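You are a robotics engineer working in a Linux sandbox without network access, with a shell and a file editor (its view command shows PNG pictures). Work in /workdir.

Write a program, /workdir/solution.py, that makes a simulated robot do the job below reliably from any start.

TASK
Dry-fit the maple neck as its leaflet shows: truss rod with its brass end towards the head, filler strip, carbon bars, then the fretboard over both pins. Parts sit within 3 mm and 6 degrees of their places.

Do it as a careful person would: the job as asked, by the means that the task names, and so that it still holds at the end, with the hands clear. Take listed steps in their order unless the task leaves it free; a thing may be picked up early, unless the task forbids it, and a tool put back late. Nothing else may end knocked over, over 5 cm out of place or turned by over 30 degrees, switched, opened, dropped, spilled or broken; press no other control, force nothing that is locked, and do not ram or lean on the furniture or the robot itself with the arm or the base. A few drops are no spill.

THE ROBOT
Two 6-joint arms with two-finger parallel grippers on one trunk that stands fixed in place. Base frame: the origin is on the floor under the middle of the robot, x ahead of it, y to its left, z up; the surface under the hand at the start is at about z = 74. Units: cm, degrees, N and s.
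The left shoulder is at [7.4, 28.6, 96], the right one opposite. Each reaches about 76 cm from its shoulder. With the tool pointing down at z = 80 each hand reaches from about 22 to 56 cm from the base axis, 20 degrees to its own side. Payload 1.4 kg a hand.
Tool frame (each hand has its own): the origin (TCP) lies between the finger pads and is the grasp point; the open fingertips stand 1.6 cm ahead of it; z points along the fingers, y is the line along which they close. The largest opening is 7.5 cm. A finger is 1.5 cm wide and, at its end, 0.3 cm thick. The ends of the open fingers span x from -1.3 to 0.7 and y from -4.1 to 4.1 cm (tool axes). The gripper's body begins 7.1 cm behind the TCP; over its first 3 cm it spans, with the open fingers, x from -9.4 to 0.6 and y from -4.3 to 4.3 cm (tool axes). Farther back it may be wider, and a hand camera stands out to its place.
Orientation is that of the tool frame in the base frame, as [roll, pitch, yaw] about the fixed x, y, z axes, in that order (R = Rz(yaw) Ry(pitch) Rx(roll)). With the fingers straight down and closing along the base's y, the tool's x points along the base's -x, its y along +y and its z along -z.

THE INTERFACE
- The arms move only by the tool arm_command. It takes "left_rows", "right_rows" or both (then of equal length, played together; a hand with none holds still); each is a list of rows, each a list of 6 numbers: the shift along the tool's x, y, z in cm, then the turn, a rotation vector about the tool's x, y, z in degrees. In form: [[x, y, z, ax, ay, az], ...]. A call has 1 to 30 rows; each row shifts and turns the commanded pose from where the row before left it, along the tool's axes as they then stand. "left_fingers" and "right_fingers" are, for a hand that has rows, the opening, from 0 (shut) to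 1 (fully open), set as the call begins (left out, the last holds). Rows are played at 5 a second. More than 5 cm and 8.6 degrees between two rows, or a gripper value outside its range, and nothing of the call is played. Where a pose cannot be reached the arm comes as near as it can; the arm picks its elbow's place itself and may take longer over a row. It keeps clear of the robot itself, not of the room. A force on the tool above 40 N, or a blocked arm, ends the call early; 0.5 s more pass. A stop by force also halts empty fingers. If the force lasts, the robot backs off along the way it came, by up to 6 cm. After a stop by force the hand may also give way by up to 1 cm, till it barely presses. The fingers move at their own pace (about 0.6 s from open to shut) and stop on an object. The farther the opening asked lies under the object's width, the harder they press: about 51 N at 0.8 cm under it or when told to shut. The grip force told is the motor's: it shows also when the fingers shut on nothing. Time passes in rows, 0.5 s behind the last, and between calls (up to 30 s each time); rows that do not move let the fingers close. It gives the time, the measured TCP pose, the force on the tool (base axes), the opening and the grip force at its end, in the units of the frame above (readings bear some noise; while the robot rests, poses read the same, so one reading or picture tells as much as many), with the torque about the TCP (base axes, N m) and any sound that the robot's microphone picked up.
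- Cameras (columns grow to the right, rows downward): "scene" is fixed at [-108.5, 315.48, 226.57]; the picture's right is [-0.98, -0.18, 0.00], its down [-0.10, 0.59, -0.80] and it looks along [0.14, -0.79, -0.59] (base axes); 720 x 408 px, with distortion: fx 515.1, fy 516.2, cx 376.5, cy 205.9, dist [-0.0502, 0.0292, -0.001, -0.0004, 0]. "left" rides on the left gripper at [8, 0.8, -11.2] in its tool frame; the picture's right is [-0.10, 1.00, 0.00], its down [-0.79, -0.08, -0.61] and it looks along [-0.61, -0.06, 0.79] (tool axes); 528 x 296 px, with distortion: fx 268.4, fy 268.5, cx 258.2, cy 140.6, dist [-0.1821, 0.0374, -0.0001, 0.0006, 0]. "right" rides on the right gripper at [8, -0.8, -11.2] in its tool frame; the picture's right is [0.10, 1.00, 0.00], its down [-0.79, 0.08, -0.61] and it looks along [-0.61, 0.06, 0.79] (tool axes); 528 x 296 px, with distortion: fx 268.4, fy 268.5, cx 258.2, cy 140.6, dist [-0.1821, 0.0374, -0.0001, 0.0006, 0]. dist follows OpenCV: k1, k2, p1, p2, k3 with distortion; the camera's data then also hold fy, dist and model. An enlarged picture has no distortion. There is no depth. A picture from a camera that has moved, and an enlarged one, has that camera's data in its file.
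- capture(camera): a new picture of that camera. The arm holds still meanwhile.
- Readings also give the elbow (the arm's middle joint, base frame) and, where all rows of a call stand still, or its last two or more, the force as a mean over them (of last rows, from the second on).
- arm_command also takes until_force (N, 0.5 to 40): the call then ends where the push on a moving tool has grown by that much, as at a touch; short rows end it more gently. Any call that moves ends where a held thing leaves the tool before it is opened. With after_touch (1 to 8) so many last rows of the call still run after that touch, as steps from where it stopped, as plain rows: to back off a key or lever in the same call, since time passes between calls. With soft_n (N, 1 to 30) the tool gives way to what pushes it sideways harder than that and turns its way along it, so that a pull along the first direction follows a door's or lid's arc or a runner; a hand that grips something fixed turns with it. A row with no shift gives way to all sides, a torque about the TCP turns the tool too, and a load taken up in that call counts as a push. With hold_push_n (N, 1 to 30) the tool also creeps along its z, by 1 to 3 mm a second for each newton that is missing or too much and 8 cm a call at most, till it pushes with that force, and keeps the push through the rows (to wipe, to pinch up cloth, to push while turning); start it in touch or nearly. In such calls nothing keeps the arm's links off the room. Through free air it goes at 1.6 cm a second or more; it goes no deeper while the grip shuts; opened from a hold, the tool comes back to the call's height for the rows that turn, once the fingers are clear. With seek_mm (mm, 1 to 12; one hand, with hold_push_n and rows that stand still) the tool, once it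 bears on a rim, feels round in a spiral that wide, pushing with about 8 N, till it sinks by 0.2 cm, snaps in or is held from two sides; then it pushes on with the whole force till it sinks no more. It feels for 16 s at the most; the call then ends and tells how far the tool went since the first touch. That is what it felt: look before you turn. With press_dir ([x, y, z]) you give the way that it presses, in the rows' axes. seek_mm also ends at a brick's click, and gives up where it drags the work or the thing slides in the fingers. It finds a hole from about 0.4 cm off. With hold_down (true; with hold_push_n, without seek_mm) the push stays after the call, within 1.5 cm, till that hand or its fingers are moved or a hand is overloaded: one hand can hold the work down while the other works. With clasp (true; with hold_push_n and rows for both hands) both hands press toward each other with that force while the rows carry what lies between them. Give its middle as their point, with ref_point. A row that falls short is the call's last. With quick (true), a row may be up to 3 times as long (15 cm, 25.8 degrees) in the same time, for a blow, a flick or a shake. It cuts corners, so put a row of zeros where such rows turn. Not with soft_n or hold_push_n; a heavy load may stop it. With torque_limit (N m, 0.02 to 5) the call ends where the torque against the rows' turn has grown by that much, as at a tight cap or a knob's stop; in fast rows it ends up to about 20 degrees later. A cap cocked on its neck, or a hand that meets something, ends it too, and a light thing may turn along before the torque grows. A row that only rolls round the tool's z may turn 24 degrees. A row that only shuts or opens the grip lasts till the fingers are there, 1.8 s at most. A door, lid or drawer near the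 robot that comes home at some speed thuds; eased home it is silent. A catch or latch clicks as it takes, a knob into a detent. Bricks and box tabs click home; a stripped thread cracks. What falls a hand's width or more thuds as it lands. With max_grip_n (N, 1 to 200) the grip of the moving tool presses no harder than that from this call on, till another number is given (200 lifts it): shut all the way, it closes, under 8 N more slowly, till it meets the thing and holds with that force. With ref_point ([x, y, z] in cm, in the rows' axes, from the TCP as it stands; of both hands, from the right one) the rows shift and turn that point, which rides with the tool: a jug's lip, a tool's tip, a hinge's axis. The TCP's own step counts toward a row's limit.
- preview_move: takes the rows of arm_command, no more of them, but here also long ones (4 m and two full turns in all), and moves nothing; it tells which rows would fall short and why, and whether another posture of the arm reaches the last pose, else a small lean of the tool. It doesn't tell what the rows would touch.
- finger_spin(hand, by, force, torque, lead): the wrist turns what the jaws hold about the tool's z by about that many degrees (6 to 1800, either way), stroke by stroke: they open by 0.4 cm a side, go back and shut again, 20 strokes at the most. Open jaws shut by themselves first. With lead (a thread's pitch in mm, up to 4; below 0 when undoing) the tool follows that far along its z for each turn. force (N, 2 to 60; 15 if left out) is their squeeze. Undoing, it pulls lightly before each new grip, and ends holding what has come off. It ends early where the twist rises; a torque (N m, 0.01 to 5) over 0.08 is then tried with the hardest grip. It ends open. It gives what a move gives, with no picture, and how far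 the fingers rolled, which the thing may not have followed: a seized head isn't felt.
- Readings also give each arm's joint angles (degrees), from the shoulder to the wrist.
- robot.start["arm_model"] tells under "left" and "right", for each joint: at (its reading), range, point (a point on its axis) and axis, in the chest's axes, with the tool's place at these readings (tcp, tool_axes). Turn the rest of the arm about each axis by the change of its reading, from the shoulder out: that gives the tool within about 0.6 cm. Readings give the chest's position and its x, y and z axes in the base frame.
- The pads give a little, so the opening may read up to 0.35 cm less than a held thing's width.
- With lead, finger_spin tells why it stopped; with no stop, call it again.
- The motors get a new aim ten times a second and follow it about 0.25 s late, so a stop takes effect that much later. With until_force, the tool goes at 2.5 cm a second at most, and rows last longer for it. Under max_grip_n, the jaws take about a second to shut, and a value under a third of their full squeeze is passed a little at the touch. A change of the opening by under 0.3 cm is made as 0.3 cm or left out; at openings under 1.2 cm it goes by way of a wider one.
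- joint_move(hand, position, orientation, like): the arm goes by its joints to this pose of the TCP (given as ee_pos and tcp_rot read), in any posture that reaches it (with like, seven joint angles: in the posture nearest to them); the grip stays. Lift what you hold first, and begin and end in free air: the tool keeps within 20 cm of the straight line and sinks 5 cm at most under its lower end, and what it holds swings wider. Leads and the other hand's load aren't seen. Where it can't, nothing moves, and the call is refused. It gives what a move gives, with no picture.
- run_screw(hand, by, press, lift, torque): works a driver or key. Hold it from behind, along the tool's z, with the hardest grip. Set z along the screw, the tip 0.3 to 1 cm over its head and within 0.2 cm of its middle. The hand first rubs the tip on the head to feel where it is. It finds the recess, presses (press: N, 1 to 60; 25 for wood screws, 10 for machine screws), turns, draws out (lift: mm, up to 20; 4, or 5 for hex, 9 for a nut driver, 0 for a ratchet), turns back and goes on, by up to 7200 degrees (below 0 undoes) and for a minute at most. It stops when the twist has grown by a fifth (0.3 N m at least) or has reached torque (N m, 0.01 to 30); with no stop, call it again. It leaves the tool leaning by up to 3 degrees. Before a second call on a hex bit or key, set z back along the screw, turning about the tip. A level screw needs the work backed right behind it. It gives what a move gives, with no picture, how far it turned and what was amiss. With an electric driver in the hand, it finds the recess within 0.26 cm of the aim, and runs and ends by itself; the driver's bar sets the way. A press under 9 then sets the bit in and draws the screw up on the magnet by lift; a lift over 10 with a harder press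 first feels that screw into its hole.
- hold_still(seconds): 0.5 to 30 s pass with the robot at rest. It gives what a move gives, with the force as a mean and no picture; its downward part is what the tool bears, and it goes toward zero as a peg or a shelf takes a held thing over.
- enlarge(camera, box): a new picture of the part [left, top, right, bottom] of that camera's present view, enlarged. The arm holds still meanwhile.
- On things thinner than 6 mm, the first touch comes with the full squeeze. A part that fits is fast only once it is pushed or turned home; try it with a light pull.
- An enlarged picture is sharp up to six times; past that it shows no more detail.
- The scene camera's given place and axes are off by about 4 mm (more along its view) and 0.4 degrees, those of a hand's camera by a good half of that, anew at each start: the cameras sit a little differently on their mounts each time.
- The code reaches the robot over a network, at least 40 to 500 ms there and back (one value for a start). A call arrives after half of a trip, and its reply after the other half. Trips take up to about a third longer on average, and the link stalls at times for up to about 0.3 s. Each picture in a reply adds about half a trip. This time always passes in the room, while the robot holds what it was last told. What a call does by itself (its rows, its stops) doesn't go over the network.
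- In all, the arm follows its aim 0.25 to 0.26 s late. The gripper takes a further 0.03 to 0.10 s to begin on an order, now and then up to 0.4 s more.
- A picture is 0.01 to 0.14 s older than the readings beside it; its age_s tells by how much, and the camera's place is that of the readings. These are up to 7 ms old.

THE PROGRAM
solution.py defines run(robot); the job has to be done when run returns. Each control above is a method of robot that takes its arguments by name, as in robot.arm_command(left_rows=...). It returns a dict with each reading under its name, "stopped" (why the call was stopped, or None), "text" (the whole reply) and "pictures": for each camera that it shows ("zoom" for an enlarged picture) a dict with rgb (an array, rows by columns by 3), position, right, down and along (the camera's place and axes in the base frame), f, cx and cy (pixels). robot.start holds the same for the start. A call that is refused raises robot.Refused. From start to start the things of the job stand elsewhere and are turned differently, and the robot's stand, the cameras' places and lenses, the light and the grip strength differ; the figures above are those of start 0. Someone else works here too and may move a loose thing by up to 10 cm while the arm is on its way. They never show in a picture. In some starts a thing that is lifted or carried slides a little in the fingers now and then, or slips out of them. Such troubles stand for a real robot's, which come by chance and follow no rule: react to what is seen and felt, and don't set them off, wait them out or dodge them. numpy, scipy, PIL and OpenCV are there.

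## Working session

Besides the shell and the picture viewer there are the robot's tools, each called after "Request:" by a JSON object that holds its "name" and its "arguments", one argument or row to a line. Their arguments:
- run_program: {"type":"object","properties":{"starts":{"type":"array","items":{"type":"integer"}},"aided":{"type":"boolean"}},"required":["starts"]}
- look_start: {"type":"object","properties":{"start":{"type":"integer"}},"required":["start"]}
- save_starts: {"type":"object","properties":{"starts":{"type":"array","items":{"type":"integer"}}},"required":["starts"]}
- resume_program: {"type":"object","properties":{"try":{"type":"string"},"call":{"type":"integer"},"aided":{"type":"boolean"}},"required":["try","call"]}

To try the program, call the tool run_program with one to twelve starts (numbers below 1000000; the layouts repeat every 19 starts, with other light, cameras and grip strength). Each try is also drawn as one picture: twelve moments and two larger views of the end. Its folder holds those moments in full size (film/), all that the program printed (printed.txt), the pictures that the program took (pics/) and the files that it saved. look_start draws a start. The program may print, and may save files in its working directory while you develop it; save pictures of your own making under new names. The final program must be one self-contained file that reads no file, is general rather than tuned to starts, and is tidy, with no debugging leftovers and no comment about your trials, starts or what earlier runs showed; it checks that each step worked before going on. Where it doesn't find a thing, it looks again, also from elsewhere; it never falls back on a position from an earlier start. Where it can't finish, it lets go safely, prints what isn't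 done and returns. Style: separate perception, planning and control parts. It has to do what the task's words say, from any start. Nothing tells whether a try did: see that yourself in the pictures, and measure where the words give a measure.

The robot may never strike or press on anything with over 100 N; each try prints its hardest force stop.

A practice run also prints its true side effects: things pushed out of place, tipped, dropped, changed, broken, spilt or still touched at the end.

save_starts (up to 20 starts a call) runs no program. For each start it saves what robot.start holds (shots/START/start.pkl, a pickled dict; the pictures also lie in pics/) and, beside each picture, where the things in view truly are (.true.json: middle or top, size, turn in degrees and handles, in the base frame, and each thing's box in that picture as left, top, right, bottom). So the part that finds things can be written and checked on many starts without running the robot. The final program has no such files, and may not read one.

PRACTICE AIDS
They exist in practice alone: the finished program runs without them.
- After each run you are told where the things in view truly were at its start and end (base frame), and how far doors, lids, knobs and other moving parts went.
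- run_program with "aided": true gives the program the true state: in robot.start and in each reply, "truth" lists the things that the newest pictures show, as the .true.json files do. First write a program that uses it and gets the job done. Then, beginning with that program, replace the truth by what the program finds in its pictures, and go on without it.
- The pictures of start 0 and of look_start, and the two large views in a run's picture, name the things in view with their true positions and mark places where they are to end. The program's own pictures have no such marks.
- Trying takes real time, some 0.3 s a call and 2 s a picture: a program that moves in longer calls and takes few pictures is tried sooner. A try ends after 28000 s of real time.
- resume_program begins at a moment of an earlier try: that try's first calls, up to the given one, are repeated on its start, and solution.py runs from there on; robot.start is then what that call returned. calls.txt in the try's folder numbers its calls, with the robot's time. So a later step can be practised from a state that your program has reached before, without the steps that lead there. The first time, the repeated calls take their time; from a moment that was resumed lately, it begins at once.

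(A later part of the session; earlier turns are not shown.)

```bash
cd /workdir/dev; cat c7*.py c8*.py
```

```text
# ======================================================================================
# Control: moving the arms and taking pictures
# ======================================================================================

class Trouble(Exception):
    """A step did not work."""


class Driver:
    LAG = rad([0.3, 0.8, 0.42, 0.4, 0.58, 0.5])      # how far friction keeps each motor behind its command
    RUN_UP = rad([0.7, 1.0, 1.0, -1.0, 0.8, 0.8])     # a joint that always arrives this way always lags alike

    def __init__(self, robot, belief, planner):
        self.robot, self.belief, self.planner = robot, belief, planner
        self.command = {hand: belief.arms[hand].motors for hand in HANDS}
        self.goal = dict(self.command)
        self.droop = {hand: np.zeros(6) for hand in HANDS}  # what is added to the goal to get there
        self.bias = {hand: np.zeros(6) for hand in HANDS}   # how far the last precise move ended from its goal

    # ---- rows

    def play(self, hand, commands, **options):
        """Sends one row for each of these commanded postures."""
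        for first in range(0, len(commands), 30):
            postures = np.array([self.command[hand], *commands[first:first + 30]])
            poses = self.belief.arms[hand].chain.forward(postures)
            steps = inverse(poses[:-1]) @ poses[1:]
            rows = np.c_[steps[:, :3, 3], np.degrees(turn_of(steps))].tolist()
            try:
                reply = self.robot.arm_command(**{hand + "_rows": rows}, **options)
            except self.robot.Refused as refusal:
                self.goal[hand] = self.belief.joints(hand)
                raise Trouble(f"a move of the {hand} arm was refused: {refusal}") from refusal
            self.belief.read(reply)
            self.command[hand] = postures[-1]
            if reply["stopped"] or "out of reach" in reply["text"]:
                self.planner.guard_gap += 0.8 * ("meet the other arm" in reply["text"])
                self.rebase(hand, reply)
                raise Trouble(f"the {hand} arm did not finish a move: {reply['stopped'] or 'out of reach'}")
        return reply

    def rebase(self, hand, reply):
        """After a move that was cut short, the command is set to where the arm is."""
        arm = self.belief.arms[hand]
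        self.command[hand] = self.goal[hand] = arm.motors
        self.droop[hand], self.bias[hand], arm.side = np.zeros((3, 6))
        self.belief.shake(hand, 0, 2)
        try:
            self.belief.read(self.robot.joint_move(hand=hand, position=reply[hand + "_ee_pos"],
                                                   orientation=reply[hand + "_tcp_rot"], like=reply[hand + "_joint angles"]))
        except self.robot.Refused:
            pass

    def follow(self, hand, postures, speed, opening=None, give=1.8):
        """Goes through the postures at about this speed (cm/s), leading each joint by its lag and its slack.

        The tool may end this far (give) from its goal, and a little farther with a load.
        """
        if np.isnan(postures).any():
            raise Trouble(f"the {hand} arm cannot reach far enough")
        arm = self.belief.arms[hand]
        commands = [self.command[hand]]
        for goal in postures:
            way = goal - self.goal[hand]
            arm.side = np.where(np.abs(way) > rad(0.04), np.sign(way), arm.side)
            end = goal + self.droop[hand] + (self.LAG + self.belief.state[arm.slack]) * arm.side
            start = commands[-1] + 0.8 * (end - way - commands[-1])  # the lead comes first, so that all joints start together
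            poses = arm.chain.forward(np.linspace(start, end, 9))
            steps = inverse(poses[:-1]) @ poses[1:]
            length = 8 * np.linalg.norm([steps[:, :3, 3], 30 * turn_of(steps)], axis=2).max()
            count = 2 + int(5 * length / speed)
            commands += list(start + np.outer(1 - np.cos(np.pi * np.arange(1, count + 1) / count), end - start) / 2)
            self.goal[hand] = goal
        options = {} if opening is None else {hand + "_fingers": opening / FULL_GAP}
        reply = self.play(hand, commands[1:] + commands[-1:], **options)
        short = inverse(arm.chain.forward(arm.motors)) @ arm.chain.forward(self.goal[hand])
        if max(np.linalg.norm(short[:3, 3]), 25 * np.linalg.norm(turn_of(short))) > give + bool(self.belief.held(hand)):
            self.rebase(hand, reply)
            raise Trouble(f"the {hand} arm was held back")

    def fingers(self, hand, opening):
        self.play(hand, [self.command[hand]] * 3, **{hand + "_fingers": opening / FULL_GAP})

    # ---- moves

    def travel(self, hand, joints, opening=None):
        """A move through free air; the other arm first gets out of the way if it has to."""
        route = self.planner.route(hand, joints)
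        if route is None and not self.belief.held(other(hand)):
            self.make_way(other(hand), np.linspace(self.belief.joints(hand), joints, 6)[2:])
            route = self.planner.route(hand, joints)
        if route is None:
            raise Trouble(f"the {hand} arm has no free way")
        self.follow(hand, route, 14, opening)

    def travel_to_any(self, hand, postures):
        """Goes to the first of these postures to which the way is free, and tells whether there was one."""
        for joints in postures[:25]:
            route = self.planner.route(hand, joints)
            if route is not None:
                self.follow(hand, route, 14, FULL_GAP)
                return True
        return False

    def make_way(self, hand, others):
        self.travel_to_any(hand, self.planner.out_of_the_way(hand, others))

    def approach(self, hand, joints, opening=None):
        """A precise move through free air, by way of a run-up. What is left of the error is made up the next time."""
        self.follow(hand, [joints - self.RUN_UP, joints], 4, opening)
        error = self.belief.joints(hand) - joints
        made_up = 0.5 * np.clip(error, -rad(1), rad(1))
        self.droop[hand] -= made_up
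        self.goal[hand], self.bias[hand] = joints + made_up, error - made_up

    def lift(self, hand, height, opening=None):
        tool = self.belief.tool(hand)
        self.follow(hand, [self.planner.over(hand, tool, height)], 4, opening)

    def lift_part(self, part, height):
        """Lifts a held part; one that lies under the trunk's beam is first drawn out from there."""
        hand, points = part.holder, apply(self.belief.pose(part), part.axis())
        tool, ahead = self.belief.tool(hand), BEAM_FRONT + 2.5 - points[:, 0].min()
        if ahead > 0 and points[:, 2].min() < BEAM.corners[:, 2].min():
            shifts = [(0, 0, 1.8), (ahead, 0, 2.2), (ahead, 0, height)]
            self.follow(hand, [self.planner.over(hand, frame(shift) @ tool, 0) for shift in shifts], 4)
        else:
            self.lift(hand, height)

    def step_by(self, hand, turns):
        """Goes through small joint turns. The arm may touch things meanwhile.

        The turns count from where each joint is; but one that was held back and is to go on keeps some of its lead.
        """
        stray, last = self.belief.joints(hand) - self.goal[hand] - self.bias[hand], turns[-1]
        pressing = (np.sign(last) == self.belief.arms[hand].side) & (stray * last < 0)
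        kept = np.where(np.abs(last) < rad(0.04), stray, pressing * np.clip(stray, -rad(1.2), rad(1.2)))
        self.goal[hand] = self.goal[hand] + stray - kept
        self.follow(hand, self.goal[hand] + np.array(turns), 2.5, give=3)

    def relax(self, hand):
        """Takes the command back to where the arm is, so that it presses on nothing."""
        self.goal[hand] = self.belief.joints(hand) - self.bias[hand]
        self.play(hand, list(np.linspace(self.command[hand], self.goal[hand] + self.droop[hand], 4)[1:]))

    # ---- pictures

    def capture(self, hand):
        return self.belief.take(hand, self.robot.capture(camera=hand)["pictures"][hand])

    def enlarge(self, hand, points):
        """A picture of the part of the view that holds these points; None if none of them is in view."""
        whole = self.belief.arms[hand].lens
        pixels = whole.project(apply(inverse(self.belief.camera(hand)), points))
        pixels = pixels[whole.contains(pixels)]
        if not len(pixels):
            return None
        low, high = pixels.min(axis=0), pixels.max(axis=0)
        size = whole.size * np.clip(((high - low + 12) / whole.size).max(), 1 / 5, 0.9)
        corner = np.clip((low + high - size) / 2, 0, whole.size - size)
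        reply = self.robot.enlarge(camera=hand, box=[int(value) for value in (*corner, *(corner + size))])
        return self.belief.take(hand, reply["pictures"]["zoom"])


# ======================================================================================
# Looking round: where the neck and the parts are
# ======================================================================================

class Scout:
    def __init__(self, belief, planner, driver, neck):
        self.belief, self.planner, self.driver, self.neck = belief, planner, driver, neck
        self.aligned = set()  # the hands whose cameras have been measured against the neck

    # ---- single pictures

    def look(self, hand, bodies=(), at=None):
        """Takes a picture, enlarged round the points at if given, and fits the neck and these bodies in it."""
        picture = self.driver.capture(hand) if at is None else self.driver.enlarge(hand, at)
        if picture is None:
            return [None] * len(bodies)
        if hand not in self.aligned:
            self.align(self.neck_guesses(hand))
        elif self.belief.observe(hand, self.neck, 0.75) == ABSENT:
            self.belief.shake(hand, 0.5, 3)
            self.belief.observe(hand, self.neck, 0.75)
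        return [None if body.fitted else self.belief.observe(hand, body, 0.6) for body in bodies]

    def magnify(self, hand, body, end):
        """What an enlarged picture shows of one end of the body."""
        if self.driver.enlarge(hand, apply(self.belief.pose(body), body.end_patch(end, 8))) is None:
            return None
        return self.belief.observe(hand, body, 0.7)

    def overlook(self, hands, targets, turn=0.0):
        """Brings one of these hands high over the targets, on the robot's side, and takes a picture. Gives that hand."""
        bearing = heading(self.belief.pose(self.neck)) - self.planner.outward() * np.pi / 2 + turn
        for hand in hands:
            postures = self.planner.viewpoints(hand, targets, [bearing], self.belief.joints(other(hand)), 34, 65)
            if self.driver.travel_to_any(hand, postures):
                self.look(hand)
                return hand
        return None

    # ---- the neck

    def find_neck(self):
        """Finds the neck in pictures from high up, and with it the first measure of each arm's errors."""
        tips = {hand: [self.belief.match(hand, self.belief.arms[hand].tips)] for hand in HANDS}
        unmeasured = self.belief.saved()
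        for lean, facing in ((22, 0), (22, 35), (22, -35), (8, 0), (35, 0)):
            for hand, side in (("left", 1), ("right", -1)):
                joints = self.planner.posture(hand, frame((31, 15 * side, 101), pointing_down(rad(facing), rad(lean))))
                self.driver.travel_to_any(hand, [joints])
                self.driver.enlarge(hand, apply(self.belief.tool(hand), self.belief.arms[hand].tips.shape.points))
                tips[hand].append(self.belief.match(hand, self.belief.arms[hand].tips))
                self.driver.capture(hand)
                tips[hand].append(self.belief.match(hand, self.belief.arms[hand].tips))
            self.align([guess for hand in HANDS for guess in self.neck_guesses(hand)])
            if self.aligned and self.confirms_neck():
                break
            self.belief.restore(unmeasured)
            self.neck.anchor, self.aligned = None, set()
        else:
            raise Trouble("the neck was not found")
        for hand in HANDS:
            best = max(filter(None, tips[hand]), key=lambda samples: samples.weights.sum())
            self.belief.absorb(hand, self.belief.arms[hand].tips, best)

    def neck_guesses(self, hand):
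        """Places all over the hand's last picture at which the neck's edges fit."""
        picture, camera, hidden = self.belief.arms[hand].picture, self.belief.camera(hand), self.belief.hider(hand)
        view, guesses = TopView(TABLE_Z + NECK_HEIGHT), []
        view.add(picture, camera, hidden)
        for pose in candidates(view, "neck"):
            for turned, along in itertools.product((pose, reversed_pose(pose)), np.arange(-12, 13, 3)):
                guess = turned @ frame(along * X_AXIS)
                sight = np.r_[0.06 * (inverse(guess) @ camera)[:3, 3], 0, 0, 0]  # its distance is in doubt too
                doubt = np.diag(np.r_[1.2, 0.15, 0.3, rad([3, 3, 1])] ** 2) + np.outer(sight, sight)
                samples = fit_shape(picture, self.neck.shape, inverse(camera) @ guess, doubt, hidden)[1]
                if samples is not None and samples.quality > 0.86 and samples.end_quality > 0.6:
                    guesses.append((hand, guess, samples))
        return guesses

    def align(self, guesses):
        """Takes in the best guess of each hand that agrees with what is known of the neck."""
        for hand, guess, samples in sorted(guesses, key=lambda item: -item[2].evidence):
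            if self.neck.anchor is None:
                self.belief.put(self.neck, guess, (5, 3, 0.03, 0.02, 0.02, 6))
            near = inverse(self.belief.pose(self.neck)) @ guess
            if hand not in self.aligned and near[0, 0] > 0.95 and np.hypot(*near[:2, 3]) < 10:
                self.belief.absorb(hand, self.neck, samples)
                self.aligned.add(hand)

    def confirms_neck(self):
        """Whether both hands' cameras find the neck, and both of its ends hold up in enlarged pictures."""
        def stretch(end):
            return apply(self.belief.pose(self.neck), [(end * x, 0, 0) for x in (17, 24, 5)])

        left_end = np.sign(self.belief.pose(self.neck)[1, 0])
        for hand, end in zip(HANDS, (left_end, -left_end)):
            for turn in rad([0, 30, -30]):
                if hand not in self.aligned:
                    self.overlook([hand], stretch(end), turn)
        if len(self.aligned) < 2:
            return False
        for hands, end in zip((HANDS, HANDS[::-1]), (left_end, -left_end)):
            if not any(self.magnify(hand, self.neck, end) == WHOLE for hand in hands):
                hand = self.overlook(hands, stretch(end))
                if hand is None or self.magnify(hand, self.neck, end) != WHOLE:
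                    return False
        return True

    # ---- the parts

    def find(self, part):
        """Looks for the part, from several places if need be: first where it got lost, or on its side of the neck."""
        usual = first = 11 if part.kind == "board" else -16
        if part.last_place is not None:
            first = np.clip(self.planner.outward() * apply(inverse(self.belief.pose(self.neck)), part.last_place)[1], -18, 11)
        for outward, turn in ((first, 0), (usual + 6, 25), (usual - 6, -25), (0, 0)):
            if self.identify(part, self.survey(outward, rad(turn))):
                return
        raise Trouble(f"the {part.name} was not found")

    def survey(self, outward, turn):
        """Takes pictures from two places over the table, this far outward of the neck. Gives the hands that got there."""
        neck, y = self.belief.pose(self.neck), self.planner.outward() * outward
        stretches = [apply(neck, [(x, y, -1.5) for x in xs]) for xs in ((-8, -14, -22, 2), (14, 20, 27, 4))]
        views = {floor: TopView(TABLE_Z + floor + 0.6) for floor in (REST_HEIGHT, NECK_HEIGHT)}
        posted = []
        for hands, targets in zip((HANDS, HANDS[::-1]), sorted(stretches, key=lambda points: -points[0, 1])):
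            hand = self.overlook(hands, targets, turn)
            posted.append(hand)
            for view in views.values() if hand else ():
                view.add(self.belief.arms[hand].picture, self.belief.camera(hand), self.belief.hider(hand))
        for hand in HANDS:
            if hand not in posted:
                self.look(hand)
        return views

    def places(self, part, views):
        """Poses at which the views may show the part. Only one that has been disturbed may lie on the neck or its jig."""
        neck = self.belief.pose(self.neck)
        for floor in (REST_HEIGHT, NECK_HEIGHT)[:1 + part.disturbed]:
            for pose in candidates(views[floor], part.kind, neck[:3, 0]):
                x, y, _ = np.abs(apply(inverse(neck) @ pose, part.axis())).T
                share = np.mean((x < NECK_LENGTH / 2) & (y < JIG_HALF_WIDTH + 0.6))
                if (share > 0 if floor == NECK_HEIGHT else share < 0.3 or part.disturbed):
                    pose[2, 3] = TABLE_Z + floor + part.height
                    yield pose

    @staticmethod
    def doubt(part):
        """How far a part may be from a place at which it is thought to lie."""
        if part.disturbed:
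            return 0.6, 0.5, 0.08 + 0.1 * part.width, 5, 0.3 + 0.3 * part.width, 1
        return 0.6, 0.3, 0.03, 0.5, 0.05, 1

    def identify(self, part, views):
        """Takes the best place in the views that enlarged pictures of the part's ends bear out, if any."""
        doubt, rated = self.doubt(part), []
        for pose in self.places(part, views):
            self.belief.put(part, pose, doubt)
            matches = [(hand, self.belief.match(hand, part)) for hand in HANDS]
            matches = [(hand, samples) for hand, samples in matches if samples is not None and samples.quality > 0.6]
            if matches:
                score = sum(samples.evidence for _, samples in matches)
                score -= 0 if part.last_place is None else 3 * np.linalg.norm(pose[:2, 3] - part.last_place[:2])
                rated.append((score, pose, *max(matches, key=lambda match: match[1].evidence)))
        say('candidates', [(round(float(score), 1), pose[:3, 3].round(1)) for score, pose, *_ in rated])
        before = self.belief.saved()
        for _, pose, best_hand, samples in sorted(rated, key=lambda item: -item[0])[:3]:
            self.belief.put(part, pose, doubt)
            if part.disturbed:
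                self.find_roll(part)
            else:
                self.belief.absorb(best_hand, part, samples)
            ends = [{self.magnify(hand, part, end) for hand in HANDS} - {None, SIDES} for end in (-1, 1)]
            say('ends', ends)
            if any(ends) and all(WHOLE in verdicts for verdicts in ends if verdicts):
                return True
            self.belief.restore(before)
        part.anchor = None
        return False

    def find_roll(self, part):
        """Tries each way in which a fallen part may lie on new pictures, and keeps the one that fits them best."""
        belief, pose, before, fits = self.belief, self.belief.pose(part), self.belief.saved(), []
        shots = [(hand, self.driver.capture(hand)) for hand in HANDS]
        shots += [(hand, self.driver.enlarge(hand, apply(pose, part.end_patch(end, 8)))) for end in (-1, 1) for hand in HANDS]
        for resting, handicap in resting_poses(part, pose):
            belief.restore(before)
            belief.put(part, resting, self.doubt(part))
            for hand in belief.recall(shots):
                belief.observe(hand, part, 0.6)
            matches = filter(None, [belief.match(hand, part) for hand in belief.recall(shots)])
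            fits.append((sum(samples.evidence for samples in matches) - handicap, part.anchor, belief.saved()))
            say('  roll', round(np.degrees(roll_of(resting))), '->', round(np.degrees(roll_of(belief.pose(part)))), belief.pose(part)[:3, 3], round(fits[-1][0], 1))
        _, part.anchor, best = max(fits, key=lambda fit: fit[0])
        belief.restore(best)

    def shows_brass(self, hand, rod, end):
        """Whether the hand's last picture shows brass beyond the steel at this end of the rod; None if wood is in the way."""
        picture = self.belief.arms[hand].picture
        x, z = grid(SLEEVE_X + end * (NUT_X - SLEEVE_X + np.linspace(-0.6, 0.6, 5)), np.linspace(-0.8, -0.1, 8))
        points = np.c_[x, 0 * x, z] + np.array([-2.5, 0, 2.5])[:, None, None] * Y_AXIS
        pixels = picture.project(apply(inverse(self.belief.camera(hand)) @ self.belief.pose(rod), points))
        left, middle, right = np.percentile(np.log(picture.colours(pixels) + 10) @ YELLOWER, 70, axis=1)
        table = np.percentile(np.log(picture.rgb[::4, ::4] + 10) @ YELLOWER, 30)
        say('brass', end, np.array([left, middle, right, table]))
        return True if middle > min(left, right) + 0.3 else False if middle < table + 0.25 else None

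    def shows_in_channel(self, hand, strip):
        """Whether the hand's last picture shows the strip's colour in its channel, as against the wood on both sides."""
        picture = self.belief.arms[hand].picture
        x, y = grid(np.arange(-17, 17.1, 0.5), strip.seat[1] + np.array([0, -0.69, 0.69]))
        points = apply(inverse(self.belief.camera(hand)) @ self.belief.pose(self.neck), np.c_[x, y, 0 * x])
        pixels = picture.project(points)
        seen = (picture.contains(pixels, 2) & ~self.belief.hider(hand)(points)).reshape(-1, 3).all(axis=1)
        if seen.sum() < 5:
            return False
        red, green, blue = np.median([1, -0.5, -0.5] @ np.log(picture.colours(pixels) + 3).reshape(-1, 3, 3)[seen], axis=0)
        tell('   colour', hand[0], seen.sum(), np.round([red - green, blue - red], 2))
        return red - green > 0.31 if strip.kind == "filler" else blue - red > 0.1

    def lies_flush(self, hand, strip):
        """Whether the hand's last picture shows both rims of the strip's channel: a strip that stands out hides one."""
        samples = self.belief.match(hand, self.neck)
        if samples is None:
            return True
        aside = samples.shape.points[samples.index, 1] - strip.seat[1]
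        rims = [samples.matched(samples.long & (np.abs(side * aside - 0.33) < 0.1)) for side in (-1, 1)]
        say('rims', rims)
        return not any(rim < 0.6 for rim in rims)
```

```bash
cd /workdir/dev; cat c9*.py
```

```text
# ======================================================================================
# The job: one hand works on a part while the other hand's camera watches one of its ends
# ======================================================================================

class Handling:
    def __init__(self, scout, part, hand):
        self.scout, self.belief, self.planner, self.driver = scout, scout.belief, scout.planner, scout.driver
        self.neck, self.part, self.hand, self.watcher = scout.neck, part, hand, other(hand)
        self.end = 1  # the sign of the part's x at the watched end

    def face(self, pose):
        """Chooses the end that the watcher can reach best when the part has this pose."""
        shoulder = self.belief.arms[self.watcher].chain.points[0]
        self.end = int(np.sign(apply(inverse(pose), shoulder + 20 * X_AXIS)[0]))

    def post(self, hand, pose, end, others):
        """Brings this hand's camera to where it sees one end of the part aslant."""
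        targets = apply(pose, end * (self.part.length / 2 - np.array([[1], [-2], [-5], [6], [11]])) * X_AXIS)
        bearings = heading(pose) + (end < 0) * np.pi + rad([70, -70])
        elevation = 50 if self.part.kind == "board" else 40
        return self.driver.travel_to_any(hand, self.planner.viewpoints(hand, targets, bearings, others, 23, elevation))

    def watch(self, hand, end, span):
        """An enlarged picture of one end of the part."""
        return self.scout.look(hand, [self.part], apply(self.belief.pose(self.part), self.part.end_patch(end, span)))[0]

    def peek(self):
        """An enlarged picture of the part at the fingers, from the working hand."""
        tool = inverse(self.belief.pose(self.part)) @ self.belief.tool(self.hand)
        points = [(tool[0, 3] + np.sign(tool[0, 0]) * x, y, 0) for x in (0, 2, 4, 5.5) for y in (-3.6, 3.6)]
        return self.scout.look(self.hand, [self.part], apply(self.belief.pose(self.part), points))[0]

    def look_closely(self):
        """Measures the part with both cameras, first widely, then closely; tells whether it was there."""
        verdicts = [self.scout.look(hand, [self.part])[0] for hand in (self.watcher, self.hand)]
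        verdicts.append(self.watch(self.watcher, self.end, 8))
        say('see', verdicts)
        return any(verdicts) and verdicts[-1] not in (ABSENT, ENDLESS)

    def check_hold(self):
        if not self.belief.in_fingers(self.hand, self.part):
            raise Trouble(f"the {self.part.name} is not in the fingers")

    def lose(self):
        self.belief.forget(self.part)
        raise Trouble(f"the {self.part.name} is no longer where it was")


class Reaching(Handling):
    """Brings the fingers to a pose in the frame of a part that lies at rest."""

    def arrive(self, goal, opening):
        belief, planner, part, hand = self.belief, self.planner, self.part, self.hand
        over = planner.over(hand, belief.pose(part) @ goal, 6)
        self.driver.travel(hand, over, opening)
        self.face(belief.pose(part))
        self.post(self.watcher, belief.pose(part), self.end, np.array([over, planner.over(hand, belief.pose(part) @ goal, 0)]))
        belief.loosen(part, (0.3, 0.1, 0.02, 0.3, 0.03, 0.3))
        roll = roll_of(belief.pose(part))
        if part.disturbed:
            self.scout.look(self.watcher)
            self.scout.look(hand)
            self.scout.find_roll(part)
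        if not self.look_closely():
            self.lose()
        if abs(roll_of(belief.pose(part)) - roll) > rad(12):
            raise Trouble(f"the {part.name} lies otherwise than it seemed")

    def reach_down(self, goal, opening, within):
        """Stops short till the fingers are sure to pass the part.

        The joints stick, so each try ends a little elsewhere; the later ones are judged more mildly.
        """
        belief, part, hand, height = self.belief, self.part, self.hand, 1.5
        for mildness in np.linspace(0.85, 2.1, 9):
            self.driver.approach(hand, self.planner.over(hand, belief.pose(part) @ goal, height), opening)
            if not self.peek():
                self.lose()
            miss = apply(inverse(belief.pose(part)) @ belief.tool(hand), TIP_Z * Z_AXIS) - apply(goal, TIP_Z * Z_AXIS)
            miss = rotation(roll_of(belief.pose(part)) * X_AXIS) @ miss
            say('grasp miss', miss)
            if (np.abs(miss) < mildness * np.array(within)).all():
                return
            height = 0 if abs(miss[1]) < 2 * mildness * within[1] else 1.5
        raise Trouble(f"the fingers did not get to the {part.name}")


class Swing(Reaching):
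    """Pulls one side of the board nearer with the shut fingers."""

    def run(self, point, hook, swung):
        belief, part, hand, far = self.belief, self.part, self.hand, np.sign(point[1])
        self.arrive(hook, 0)
        self.reach_down(hook, 0, (0.8, 0.3, 0.25))
        gap = HOOK_GAP + far * (inverse(belief.pose(part)) @ belief.tool(hand) - hook)[1, 3]
        for gap in (gap, 0.1, 0.1):
            pull = far * (point[1] - apply(inverse(belief.pose(part)) @ swung, (*point, 0))[1])
            if pull < 0.3:
                break
            shifts = np.outer([0.5, 1], -far * (pull + gap) * belief.pose(part)[:3, 1])
            path = self.planner.posture(hand, pose_of(np.eye(3), shifts) @ belief.tool(hand))
            self.driver.step_by(hand, path - belief.joints(hand))
            belief.put(part, swung, (0.5, 0.5, 0.03, 0.5, 0.05, 2))
            if not self.look_closely():
                self.lose()
            say('swung', pull, (inverse(swung) @ belief.pose(part))[:3, 3], np.degrees(turn_of(inverse(swung) @ belief.pose(part))))
        self.driver.lift(hand, 5)


class Pick(Reaching):
    def run(self, grip, righting):
        belief, driver, part, hand = self.belief, self.driver, self.part, self.hand
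        self.arrive(righting @ grip, FULL_GAP)
        if part.kind == "rod" and self.scout.shows_brass(self.watcher, part, self.end) == (self.end < 0):
            turned = belief.pose(part) @ turned_about(SLEEVE_X * X_AXIS, rotation(np.pi * Z_AXIS))
            belief.put(part, turned, (0.3, 0.2, 0.03, 0.5, 0.05, 0.5))
            raise Trouble("the truss rod lies the other way round")
        if abs(roll_of(belief.pose(part))) > rad(78):
            raise Trouble(f"the {part.name} lies on its side")
        leaning = abs(roll_of(righting))
        goal = righting @ raised(grip, -min(0.5 * leaning, 0.2))  # the pads have to get under a leaning strip's corner
        self.reach_down(goal, part.width + OPENING + leaning, (0.5, 0.2 - 0.1 * leaning, 0.15 * part.height))
        driver.fingers(hand, 0)
        say('gap', belief.arms[hand].gap)
        self.check_hold()
        if belief.arms[hand].gap > 1.14 * part.width:
            raise Trouble(f"the {part.name} is caught by its corners")
        part.anchor = part.anchor @ righting
        belief.loosen(part, (0, 0, 0.3 * leaning, 0, 0, 0))
        self.take_hold()
        self.peek()
        driver.lift_part(part, 6)
        self.check_hold()
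        belief.loosen(part, (0.1, 0.02, 0.05, 0.5, 1.0, 0.3))
        self.peek()
        self.look_closely()
        say(part.name, 'in hand', belief.arms[hand].gap, (inverse(belief.local(part)) @ inverse(grip))[:3, 3], np.degrees(turn_of(belief.local(part) @ grip)))

    def take_hold(self):
        """The part now rides with the hand; a strip is squared up between the pads."""
        belief, part = self.belief, self.part
        belief.loosen(part, (0.08, 0.3, 0.06, 4, 0.3, 2))
        belief.hand_over(part, self.hand)
        if part.kind != "board":
            closing = belief.local(part)[1]  # the tool's y in the part's axes, and the part's offset along it
            rates = np.zeros((3, len(belief.state)))
            rates[:, part.slot] = np.eye(6)[[1, 3, 5]]
            surprise = np.sign(closing[1]) * np.array([-closing[3], closing[2], -closing[0]])
            belief.learn(rates, surprise, (0.03, rad(0.4), rad(0.3)))


class Placing(Handling):
    """Sets a held part down on the neck aslant, one end first. It is steered by that end and by its middle.

    A strip's middle is where the fingers hold it.
    """

    # How closely the leading end (x, y, z) and the middle (y, z) have to follow a step.
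    ENTERING = (0.3, 0.06, 0.2, 0.1, 0.8)
    POISED = (0.06, 0.08, 0.2, 0.08, 0.3)
    SINKING = (0.1, 0.1, 0.15, 0.1, 0.1)
    ZIGZAG = np.array([1, -1, 1, -1, 1, -1, 0.5, 0])

    def __init__(self, scout, part):
        super().__init__(scout, part, part.holder)
        self.face(self.belief.pose(self.neck))
        self.lead = self.end if part.kind in ("bar", "board") else -1  # the middle channel has a wall at the heel only
        ends = (PINS if part.kind == "board" else part.axis(2))[::-self.lead]
        middle = ends.mean(axis=0) if part.kind == "board" else apply(inverse(self.belief.local(part)), TIP_Z * Z_AXIS) * X_AXIS
        self.marks = np.array([ends[0], middle, ends[1]]) - part.height * Z_AXIS

    def standing(self):
        """For the underside's leading end, middle and other end: the offset from its place, and the height over the neck."""
        pose = inverse(self.belief.pose(self.neck)) @ self.belief.pose(self.part)
        return apply(pose, self.marks) - (self.marks + self.part.seat) * (1, 1, 0)

    def off(self, where):
        """The shift that is still needed to get to where: the leading end's x, y, z and the middle's y, z."""
        return where - self.standing().ravel()[[0, 1, 2, 4, 5]]

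    def slanted(self, where):
        """The part's pose when it has got to where."""
        x, _, end, y, middle = where
        pitch = (middle - end) / (self.marks[0, 0] - self.marks[1, 0])
        shift = (*self.part.seat[:2] + (x, y), middle + pitch * self.marks[1, 0])
        return self.belief.pose(self.neck) @ frame(shift, pitch * Y_AXIS) @ frame(self.part.height * Z_AXIS)

    def posture_for(self, where, height=0):
        return self.planner.over(self.hand, self.slanted(where) @ inverse(self.belief.local(self.part)), height)

    def tips_below(self):
        """How far the lowest fingertip reaches below the part's underside."""
        half = self.belief.arms[self.hand].gap / 2
        tips = apply(inverse(self.belief.local(self.part)), [(x, y, TIP_Z) for x in TIP_X for y in (-half, half)])
        return -tips[:, 2].min() - self.part.height

    def measure(self):
        self.check_hold()
        verdicts = [self.peek(), self.watch(self.watcher, self.end, 14)]
        if ABSENT in verdicts:
            self.belief.loosen(self.part, (0.8, 0.05, 0.2, 1, 3, 0.5))
            self.look_closely()
            verdicts = [self.peek(), self.watch(self.watcher, self.end, 14)]
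        say(caller(), ''.join('-' if v is None else 'nesW'[v] for v in verdicts), self.standing().ravel())
        if not any(verdicts):
            raise Trouble(f"the {self.part.name} does not show in the fingers")

    def carry(self, where):
        """Brings the part over its place, and the watcher beside it."""
        dipped = np.subtract(where, (0, 0, 1.5, 0, 0))
        postures = np.array([self.posture_for(where, 3.5), self.posture_for(where), self.posture_for(dipped)])
        self.driver.travel(self.hand, postures[0])
        self.check_hold()
        self.post(self.watcher, self.slanted(where), self.end, postures)
        self.belief.loosen(self.part, (0.3, 0.02, 0.05, 0.5, 1.0, 0.2))
        self.look_closely()

    def hover(self, where):
        for _ in range(4):
            self.driver.approach(self.hand, self.posture_for(where))
            self.measure()
            if (np.abs(self.off(where)) < (0.35, 0.35, 0.45, 0.25, 0.35)).all():
                break

    def steer(self, shift, tolerance, sways=np.zeros((1, 5))):
        """Shifts the leading end and the middle by so much, with these sways on the way."""
        points = apply(self.belief.pose(self.part), self.marks[:2])
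        onward = self.planner.small_step(self.hand, points, shift, tolerance)
        aside = [self.planner.small_step(self.hand, points, sway, tolerance, True) for sway in sways]
        self.driver.step_by(self.hand, np.outer(np.linspace(0, 1, len(sways) + 1)[1:], onward) + aside)
        self.belief.loosen(self.part, (0.08, 0.01, 0.04, 0.3, 0.4, 0.1))
        self.measure()

    def settle(self, where, tolerance, within):
        """Steers toward where till the part is within so much of it, and tells whether it got there."""
        for _ in range(4):
            if (np.abs(self.off(where)) < within).all():
                break
            self.steer(self.off(where), tolerance)
        return (np.abs(self.off(where)) < within).all()

    def withdraw(self):
        self.driver.lift(self.hand, 2.5)
        self.belief.loosen(self.part, (0.1, 0.01, 0.05, 0.3, 1.0, 0.1))
        self.measure()

    def let_go(self):
        self.driver.relax(self.hand)
        self.belief.hand_over(self.part, None)
        self.driver.fingers(self.hand, min(self.belief.arms[self.hand].gap + 0.9 + 0.2 * self.part.width, FULL_GAP))
        self.driver.lift(self.hand, 6)
        self.driver.fingers(self.hand, FULL_GAP)

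    def give_up(self):
        """Lays the part on the neck as well as it can."""
        where = (0, 0.7, 0.3, 0.7, 0.3)
        with contextlib.suppress(Trouble):
            self.driver.travel(self.hand, self.posture_for(where, 3.5))
            self.driver.approach(self.hand, self.posture_for(where))
        self.let_go()


class StripPlacing(Placing):
    def run(self):
        where = np.array([-0.45 * self.lead, 0, 0.65, 0, 1.0])
        self.carry(where)
        for width in (0.2, 0.3, 0.4):
            self.hover(where)
            if self.enter(where, width) and self.butt() and self.sink():
                return self.let_go()
            tell('retry', self.part.kind)
            self.withdraw()
        raise Trouble(f"the {self.part.name} did not go into its channel")

    def enter(self, where, width):
        """Dips the leading end into the channel, short of the channel's end. Swaying, it finds the gap."""
        self.settle(where - (0, 0, 0.3, 0, 0), self.ENTERING, (0.45, 0.12, 0.4, 0.15, 1))
        self.steer(self.off(where - (0, 0, 1.15, 0, 0.3)), self.ENTERING, np.outer(self.ZIGZAG, (0, width, 0, 0, 0)))
        return self.standing()[0, 2] < -0.25

    def butt(self):
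        """The rod and the bars fill their channels, so they are pushed against the wall at their leading end."""
        if self.part.kind == "filler":
            return True
        where = (0.35 * self.lead, 0, -0.65, 0, self.tips_below() + 0.8)
        for _ in range(4):
            self.steer(self.off(where) * (1, 0, 1, 1, 1), self.POISED)
            along, _, end = self.standing()[0]
            if end > -0.1 or self.lead * along > 0:
                break
        return end < -0.1

    def sink(self):
        """Lowers the strip till the fingertips stand on the neck. Its leading end stays down and guides the rest in.

        The wrist levels the strip even if the shoulder sticks, so no step is longer than that end is deep.
        """
        filler = self.part.kind == "filler"
        for leeway in np.linspace(0.11, 0.19, 9):
            deepest = self.tips_below()
            (along, _, end), (_, _, middle), (_, _, far) = self.standing()
            if end > -0.03:
                break
            down, astray = middle < min(deepest + 0.2, -0.04), filler and abs(along) > leeway
            if down and not astray and far < (0.15 if filler else -0.1):
                return True
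            end_goal = np.clip(1.5 * deepest, -0.6, -0.22) if down and not astray else -0.6
            # Friction holds a strip back while the fingertips stand on the neck, so they come up to shift it.
            shift = self.off((0, 0, end_goal, 0, deepest + (0.4 if astray else -0.15)))
            shift[:2] = shift[0] if filler else 0.12 * self.lead, 0
            shift[4] = max(shift[4], min(end + 0.15, -0.15))
            self.steer(shift, self.SINKING)
        return False

    def check(self):
        """Whether the strip that has left the fingers lies in its channel, seen from above and at both ends."""
        scout, part, pose = self.scout, self.part, self.belief.pose(self.neck) @ frame(self.part.seat)
        part.fitted = True
        self.belief.put(part, pose, (0.1, 0.03, 0.03, 1, 0.1, 0.1))
        scout.look(self.hand)
        there, flush = scout.shows_in_channel(self.hand, part), True
        for hand, end in ((self.watcher, self.end), (self.hand, -self.end)):
            self.post(hand, pose, end, self.belief.joints(other(hand)))
            scout.look(hand)
            self.watch(hand, end, 6)
            there, flush = there | scout.shows_in_channel(hand, part), flush & scout.lies_flush(hand, part)
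        tell(part.kind, self.hand[0], 'there', there, 'flush', flush)
        if not (there and flush):
            self.belief.forget(part)
        return there and flush


class BoardPlacing(Placing):
    ON_PIN = PIN_HEIGHT - 0.25  # an end that is lower than this has its pin in its hole

    def run(self):
        if self.tips_below() > 0.15:
            return self.set_down()
        above = np.array([0, 0, PIN_HEIGHT + 0.55, 0, PIN_HEIGHT + 0.8])
        self.carry(above)
        self.driver.approach(self.hand, self.posture_for(above, 1.2))  # the arm learns how far the load draws it down
        for short, width in ((0.25, 0.15), (0.35, 0.25), (0.15, 0.25), (0.3, 0.35)):
            where = above - (short * self.lead, 0, 0, 0, 0)
            self.hover(where)
            if self.first_pin(where, width) and self.second_pin():
                return self.let_go()
            tell('retry board')
            self.withdraw()
        raise Trouble("the fretboard did not go over its pins")

    def first_pin(self, where, width):
        """Lowers the leading end on its pin, short of the hole. Pressed down it slides on, and swaying it finds the hole."""
        self.settle(where - (0, 0, 0.3, 0, 0), (0.07, 0.05, 0.2, 0.1, 0.6), (0.12, 0.1, 0.25, 0.2, 1))
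        sways = np.outer(np.r_[self.ZIGZAG[:4], self.ZIGZAG], (0, width, 0, 0, 0))
        shift = self.off(where - (0, 0, where[2] + 0.1, 0, 0.3))
        for _ in range(3):
            self.steer(shift, (0.08, 0.06, 0.15, 0.15, 0.6), sways)
            if self.standing()[0, 2] < self.ON_PIN:
                return True
            shift = self.off(where * (0, 0, 0, 0, 0.8)) * (1, 1, 0, 1, 1) - (0, 0, 0.15, 0, 0)
        return False

    def second_pin(self):
        """Swings the board about the first pin while its other end comes down."""
        self.settle((0, 0, 0.1, 0, 0.7), self.POISED, (1, 1, 1, 0.08, 0.4))
        for width in (0.12, 0.2):
            if self.standing()[0, 2] > self.ON_PIN:
                break
            self.steer(self.off((0, 0, -0.1, 0, -0.15)) * (0, 0, 1, 1, 1), self.SINKING, np.outer(self.ZIGZAG, (0, 0, 0, width, 0)))
            if self.standing()[:, 2].max() < self.ON_PIN:
                return True
        return False

    def set_down(self):
        """Lays the board on the neck beside its place, on one pin and overhanging, to be gripped anew."""
        y = -0.5 * self.planner.outward()
        x = 2.2 * np.sign(PINS[np.argmax(y * PINS[:, 1]), 0])
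        self.carry((x, y, 1.6, y, 1.6))
        self.hover((x, y, 1.6, y, 1.6))
        for _ in range(3):
            self.steer(self.off((x, y, 0.1, y, 0.1)), self.SINKING)
            if self.standing()[1, 2] < PIN_HEIGHT:
                break
        self.let_go()

    def check(self):
        """Whether the board that has left the fingers lies on the neck with both pins in its holes."""
        if self.part.anchor is None:
            return False
        self.belief.loosen(self.part, (0.1, 0.1, 0.2, 2, 0.5, 0.3))
        seen = self.look_closely()
        if self.post(self.hand, self.belief.pose(self.part), -self.end, self.belief.joints(self.watcher)):
            self.scout.look(self.hand, [self.part])
            self.watch(self.hand, -self.end, 8)
        tell('left', seen, self.standing().ravel())
        return seen and np.abs(self.standing()).max() < 0.25


class Fitter:
    ATTEMPTS = 10

    def __init__(self, robot):
        self.neck = Body("neck", "neck", neck_shape(), (NECK_LENGTH, 5.35, NECK_HEIGHT))
        filler, bar = (40.6, 0.6, 0.6), (37.0, 0.5, 0.95)
        self.parts = [
            Body("truss rod", "rod", rod_shape(), (43.3, 0.62, 0.95), (1.2, 0, -0.65), 0.4),
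            Body("filler strip", "filler", strip_shape(*filler), filler, (-0.08, 0, -0.05), 0.23),
            Body("first carbon bar", "bar", strip_shape(*bar), bar, (0, SIDE_CHANNEL_Y, -0.05), 0.38),
            Body("second carbon bar", "bar", strip_shape(*bar), bar, (0, -SIDE_CHANNEL_Y, -0.05), 0.38),
            Body("fretboard", "board", board_shape(), (NECK_LENGTH, 5.25, 0.6), (0, 0, 0.6), 0.52, -0.95)]
        self.belief = Belief(robot.start, [self.neck, *self.parts])
        self.planner = Planner(self.belief, self.neck)
        self.driver = Driver(robot, self.belief, self.planner)
        self.scout = Scout(self.belief, self.planner, self.driver, self.neck)
        self.swung = False

    def fetch(self, part):
        if part.anchor is None:
            self.scout.find(part)
        if part.kind == "board":
            self.swing(part)
        pose = self.belief.pose(part)
        righting = self.planner.righting(part, pose)
        _, hand, grip = self.planner.choose_grip(part, pose @ righting)
        if hand is None:
            self.belief.forget(part)
            raise Trouble(f"the {part.name} is out of reach")
        say(part.name, hand, self.belief.pose(part)[:3, 3], 'grip', grip[:3, 3], np.degrees(turn_of(grip @ inverse(frame(turn=pointing_down(np.pi * (grip[0, 0] > 0)))))))
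        Pick(self.scout, part, hand).run(grip, righting)

    def swing(self, board):
        """Draws the board nearer, once, if it lies far away."""
        point, swung = (None, None) if self.swung else self.planner.choose_swing(board)
        hand, hook = self.planner.choose_hook(board, point) if point else (None, None)
        if hand:
            say('swing', hand, self.belief.pose(board)[:3, 3], (inverse(self.belief.pose(self.neck)) @ self.belief.pose(board))[:3, 3], swung[:3, 3])
            Swing(self.scout, board, hand).run(point, hook, swung)
            self.swung = True

    def recover(self, part):
        """After a trouble the hands get clear of the things. A part that has left the fingers has to be found anew."""
        part.disturbed = True
        if part.holder and not self.belief.in_fingers(part.holder, part):
            self.belief.forget(part)
        for hand in HANDS:
            if self.belief.tool(hand)[2, 3] < TABLE_Z + NECK_HEIGHT + 5:
                with contextlib.suppress(Trouble):
                    if part.holder == hand:
                        self.driver.lift_part(part, 4)
                    else:
                        self.driver.fingers(hand, min(self.belief.arms[hand].gap + 1.2, FULL_GAP))
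                        self.driver.lift(hand, 6)
        if part.anchor is None:
            self.stand_back()

    def stand_back(self):
        for hand in sorted(HANDS, key=lambda hand: -self.belief.tool(hand)[2, 3]):
            with contextlib.suppress(Trouble):
                self.driver.make_way(hand, self.belief.joints(other(hand)))

    def fit(self, part):
        placing, reason = None, "it did not stay in its place"
        for _ in range(self.ATTEMPTS):
            try:
                if placing is None:
                    if part.holder is None:
                        self.fetch(part)
                    placing = (BoardPlacing if part.kind == "board" else StripPlacing)(self.scout, part)
                if part.holder:
                    placing.run()
                if placing.check():
                    return
                placing = None
            except Trouble as trouble:
                tell('TROUBLE', trouble)
                reason = trouble
                self.recover(part)
        if part.holder:
            Placing(self.scout, part).give_up()
        raise Trouble(reason)

    def run(self):
        remaining = list(self.parts)
        try:
            self.scout.find_neck()
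            while remaining:
                self.fit(remaining[0])
                remaining.pop(0)
        except Trouble as trouble:
            print(f"Not fitted: {', '.join(part.name for part in remaining)} ({trouble}).")
        self.stand_back()


def run(robot):
    Fitter(robot).run()
```

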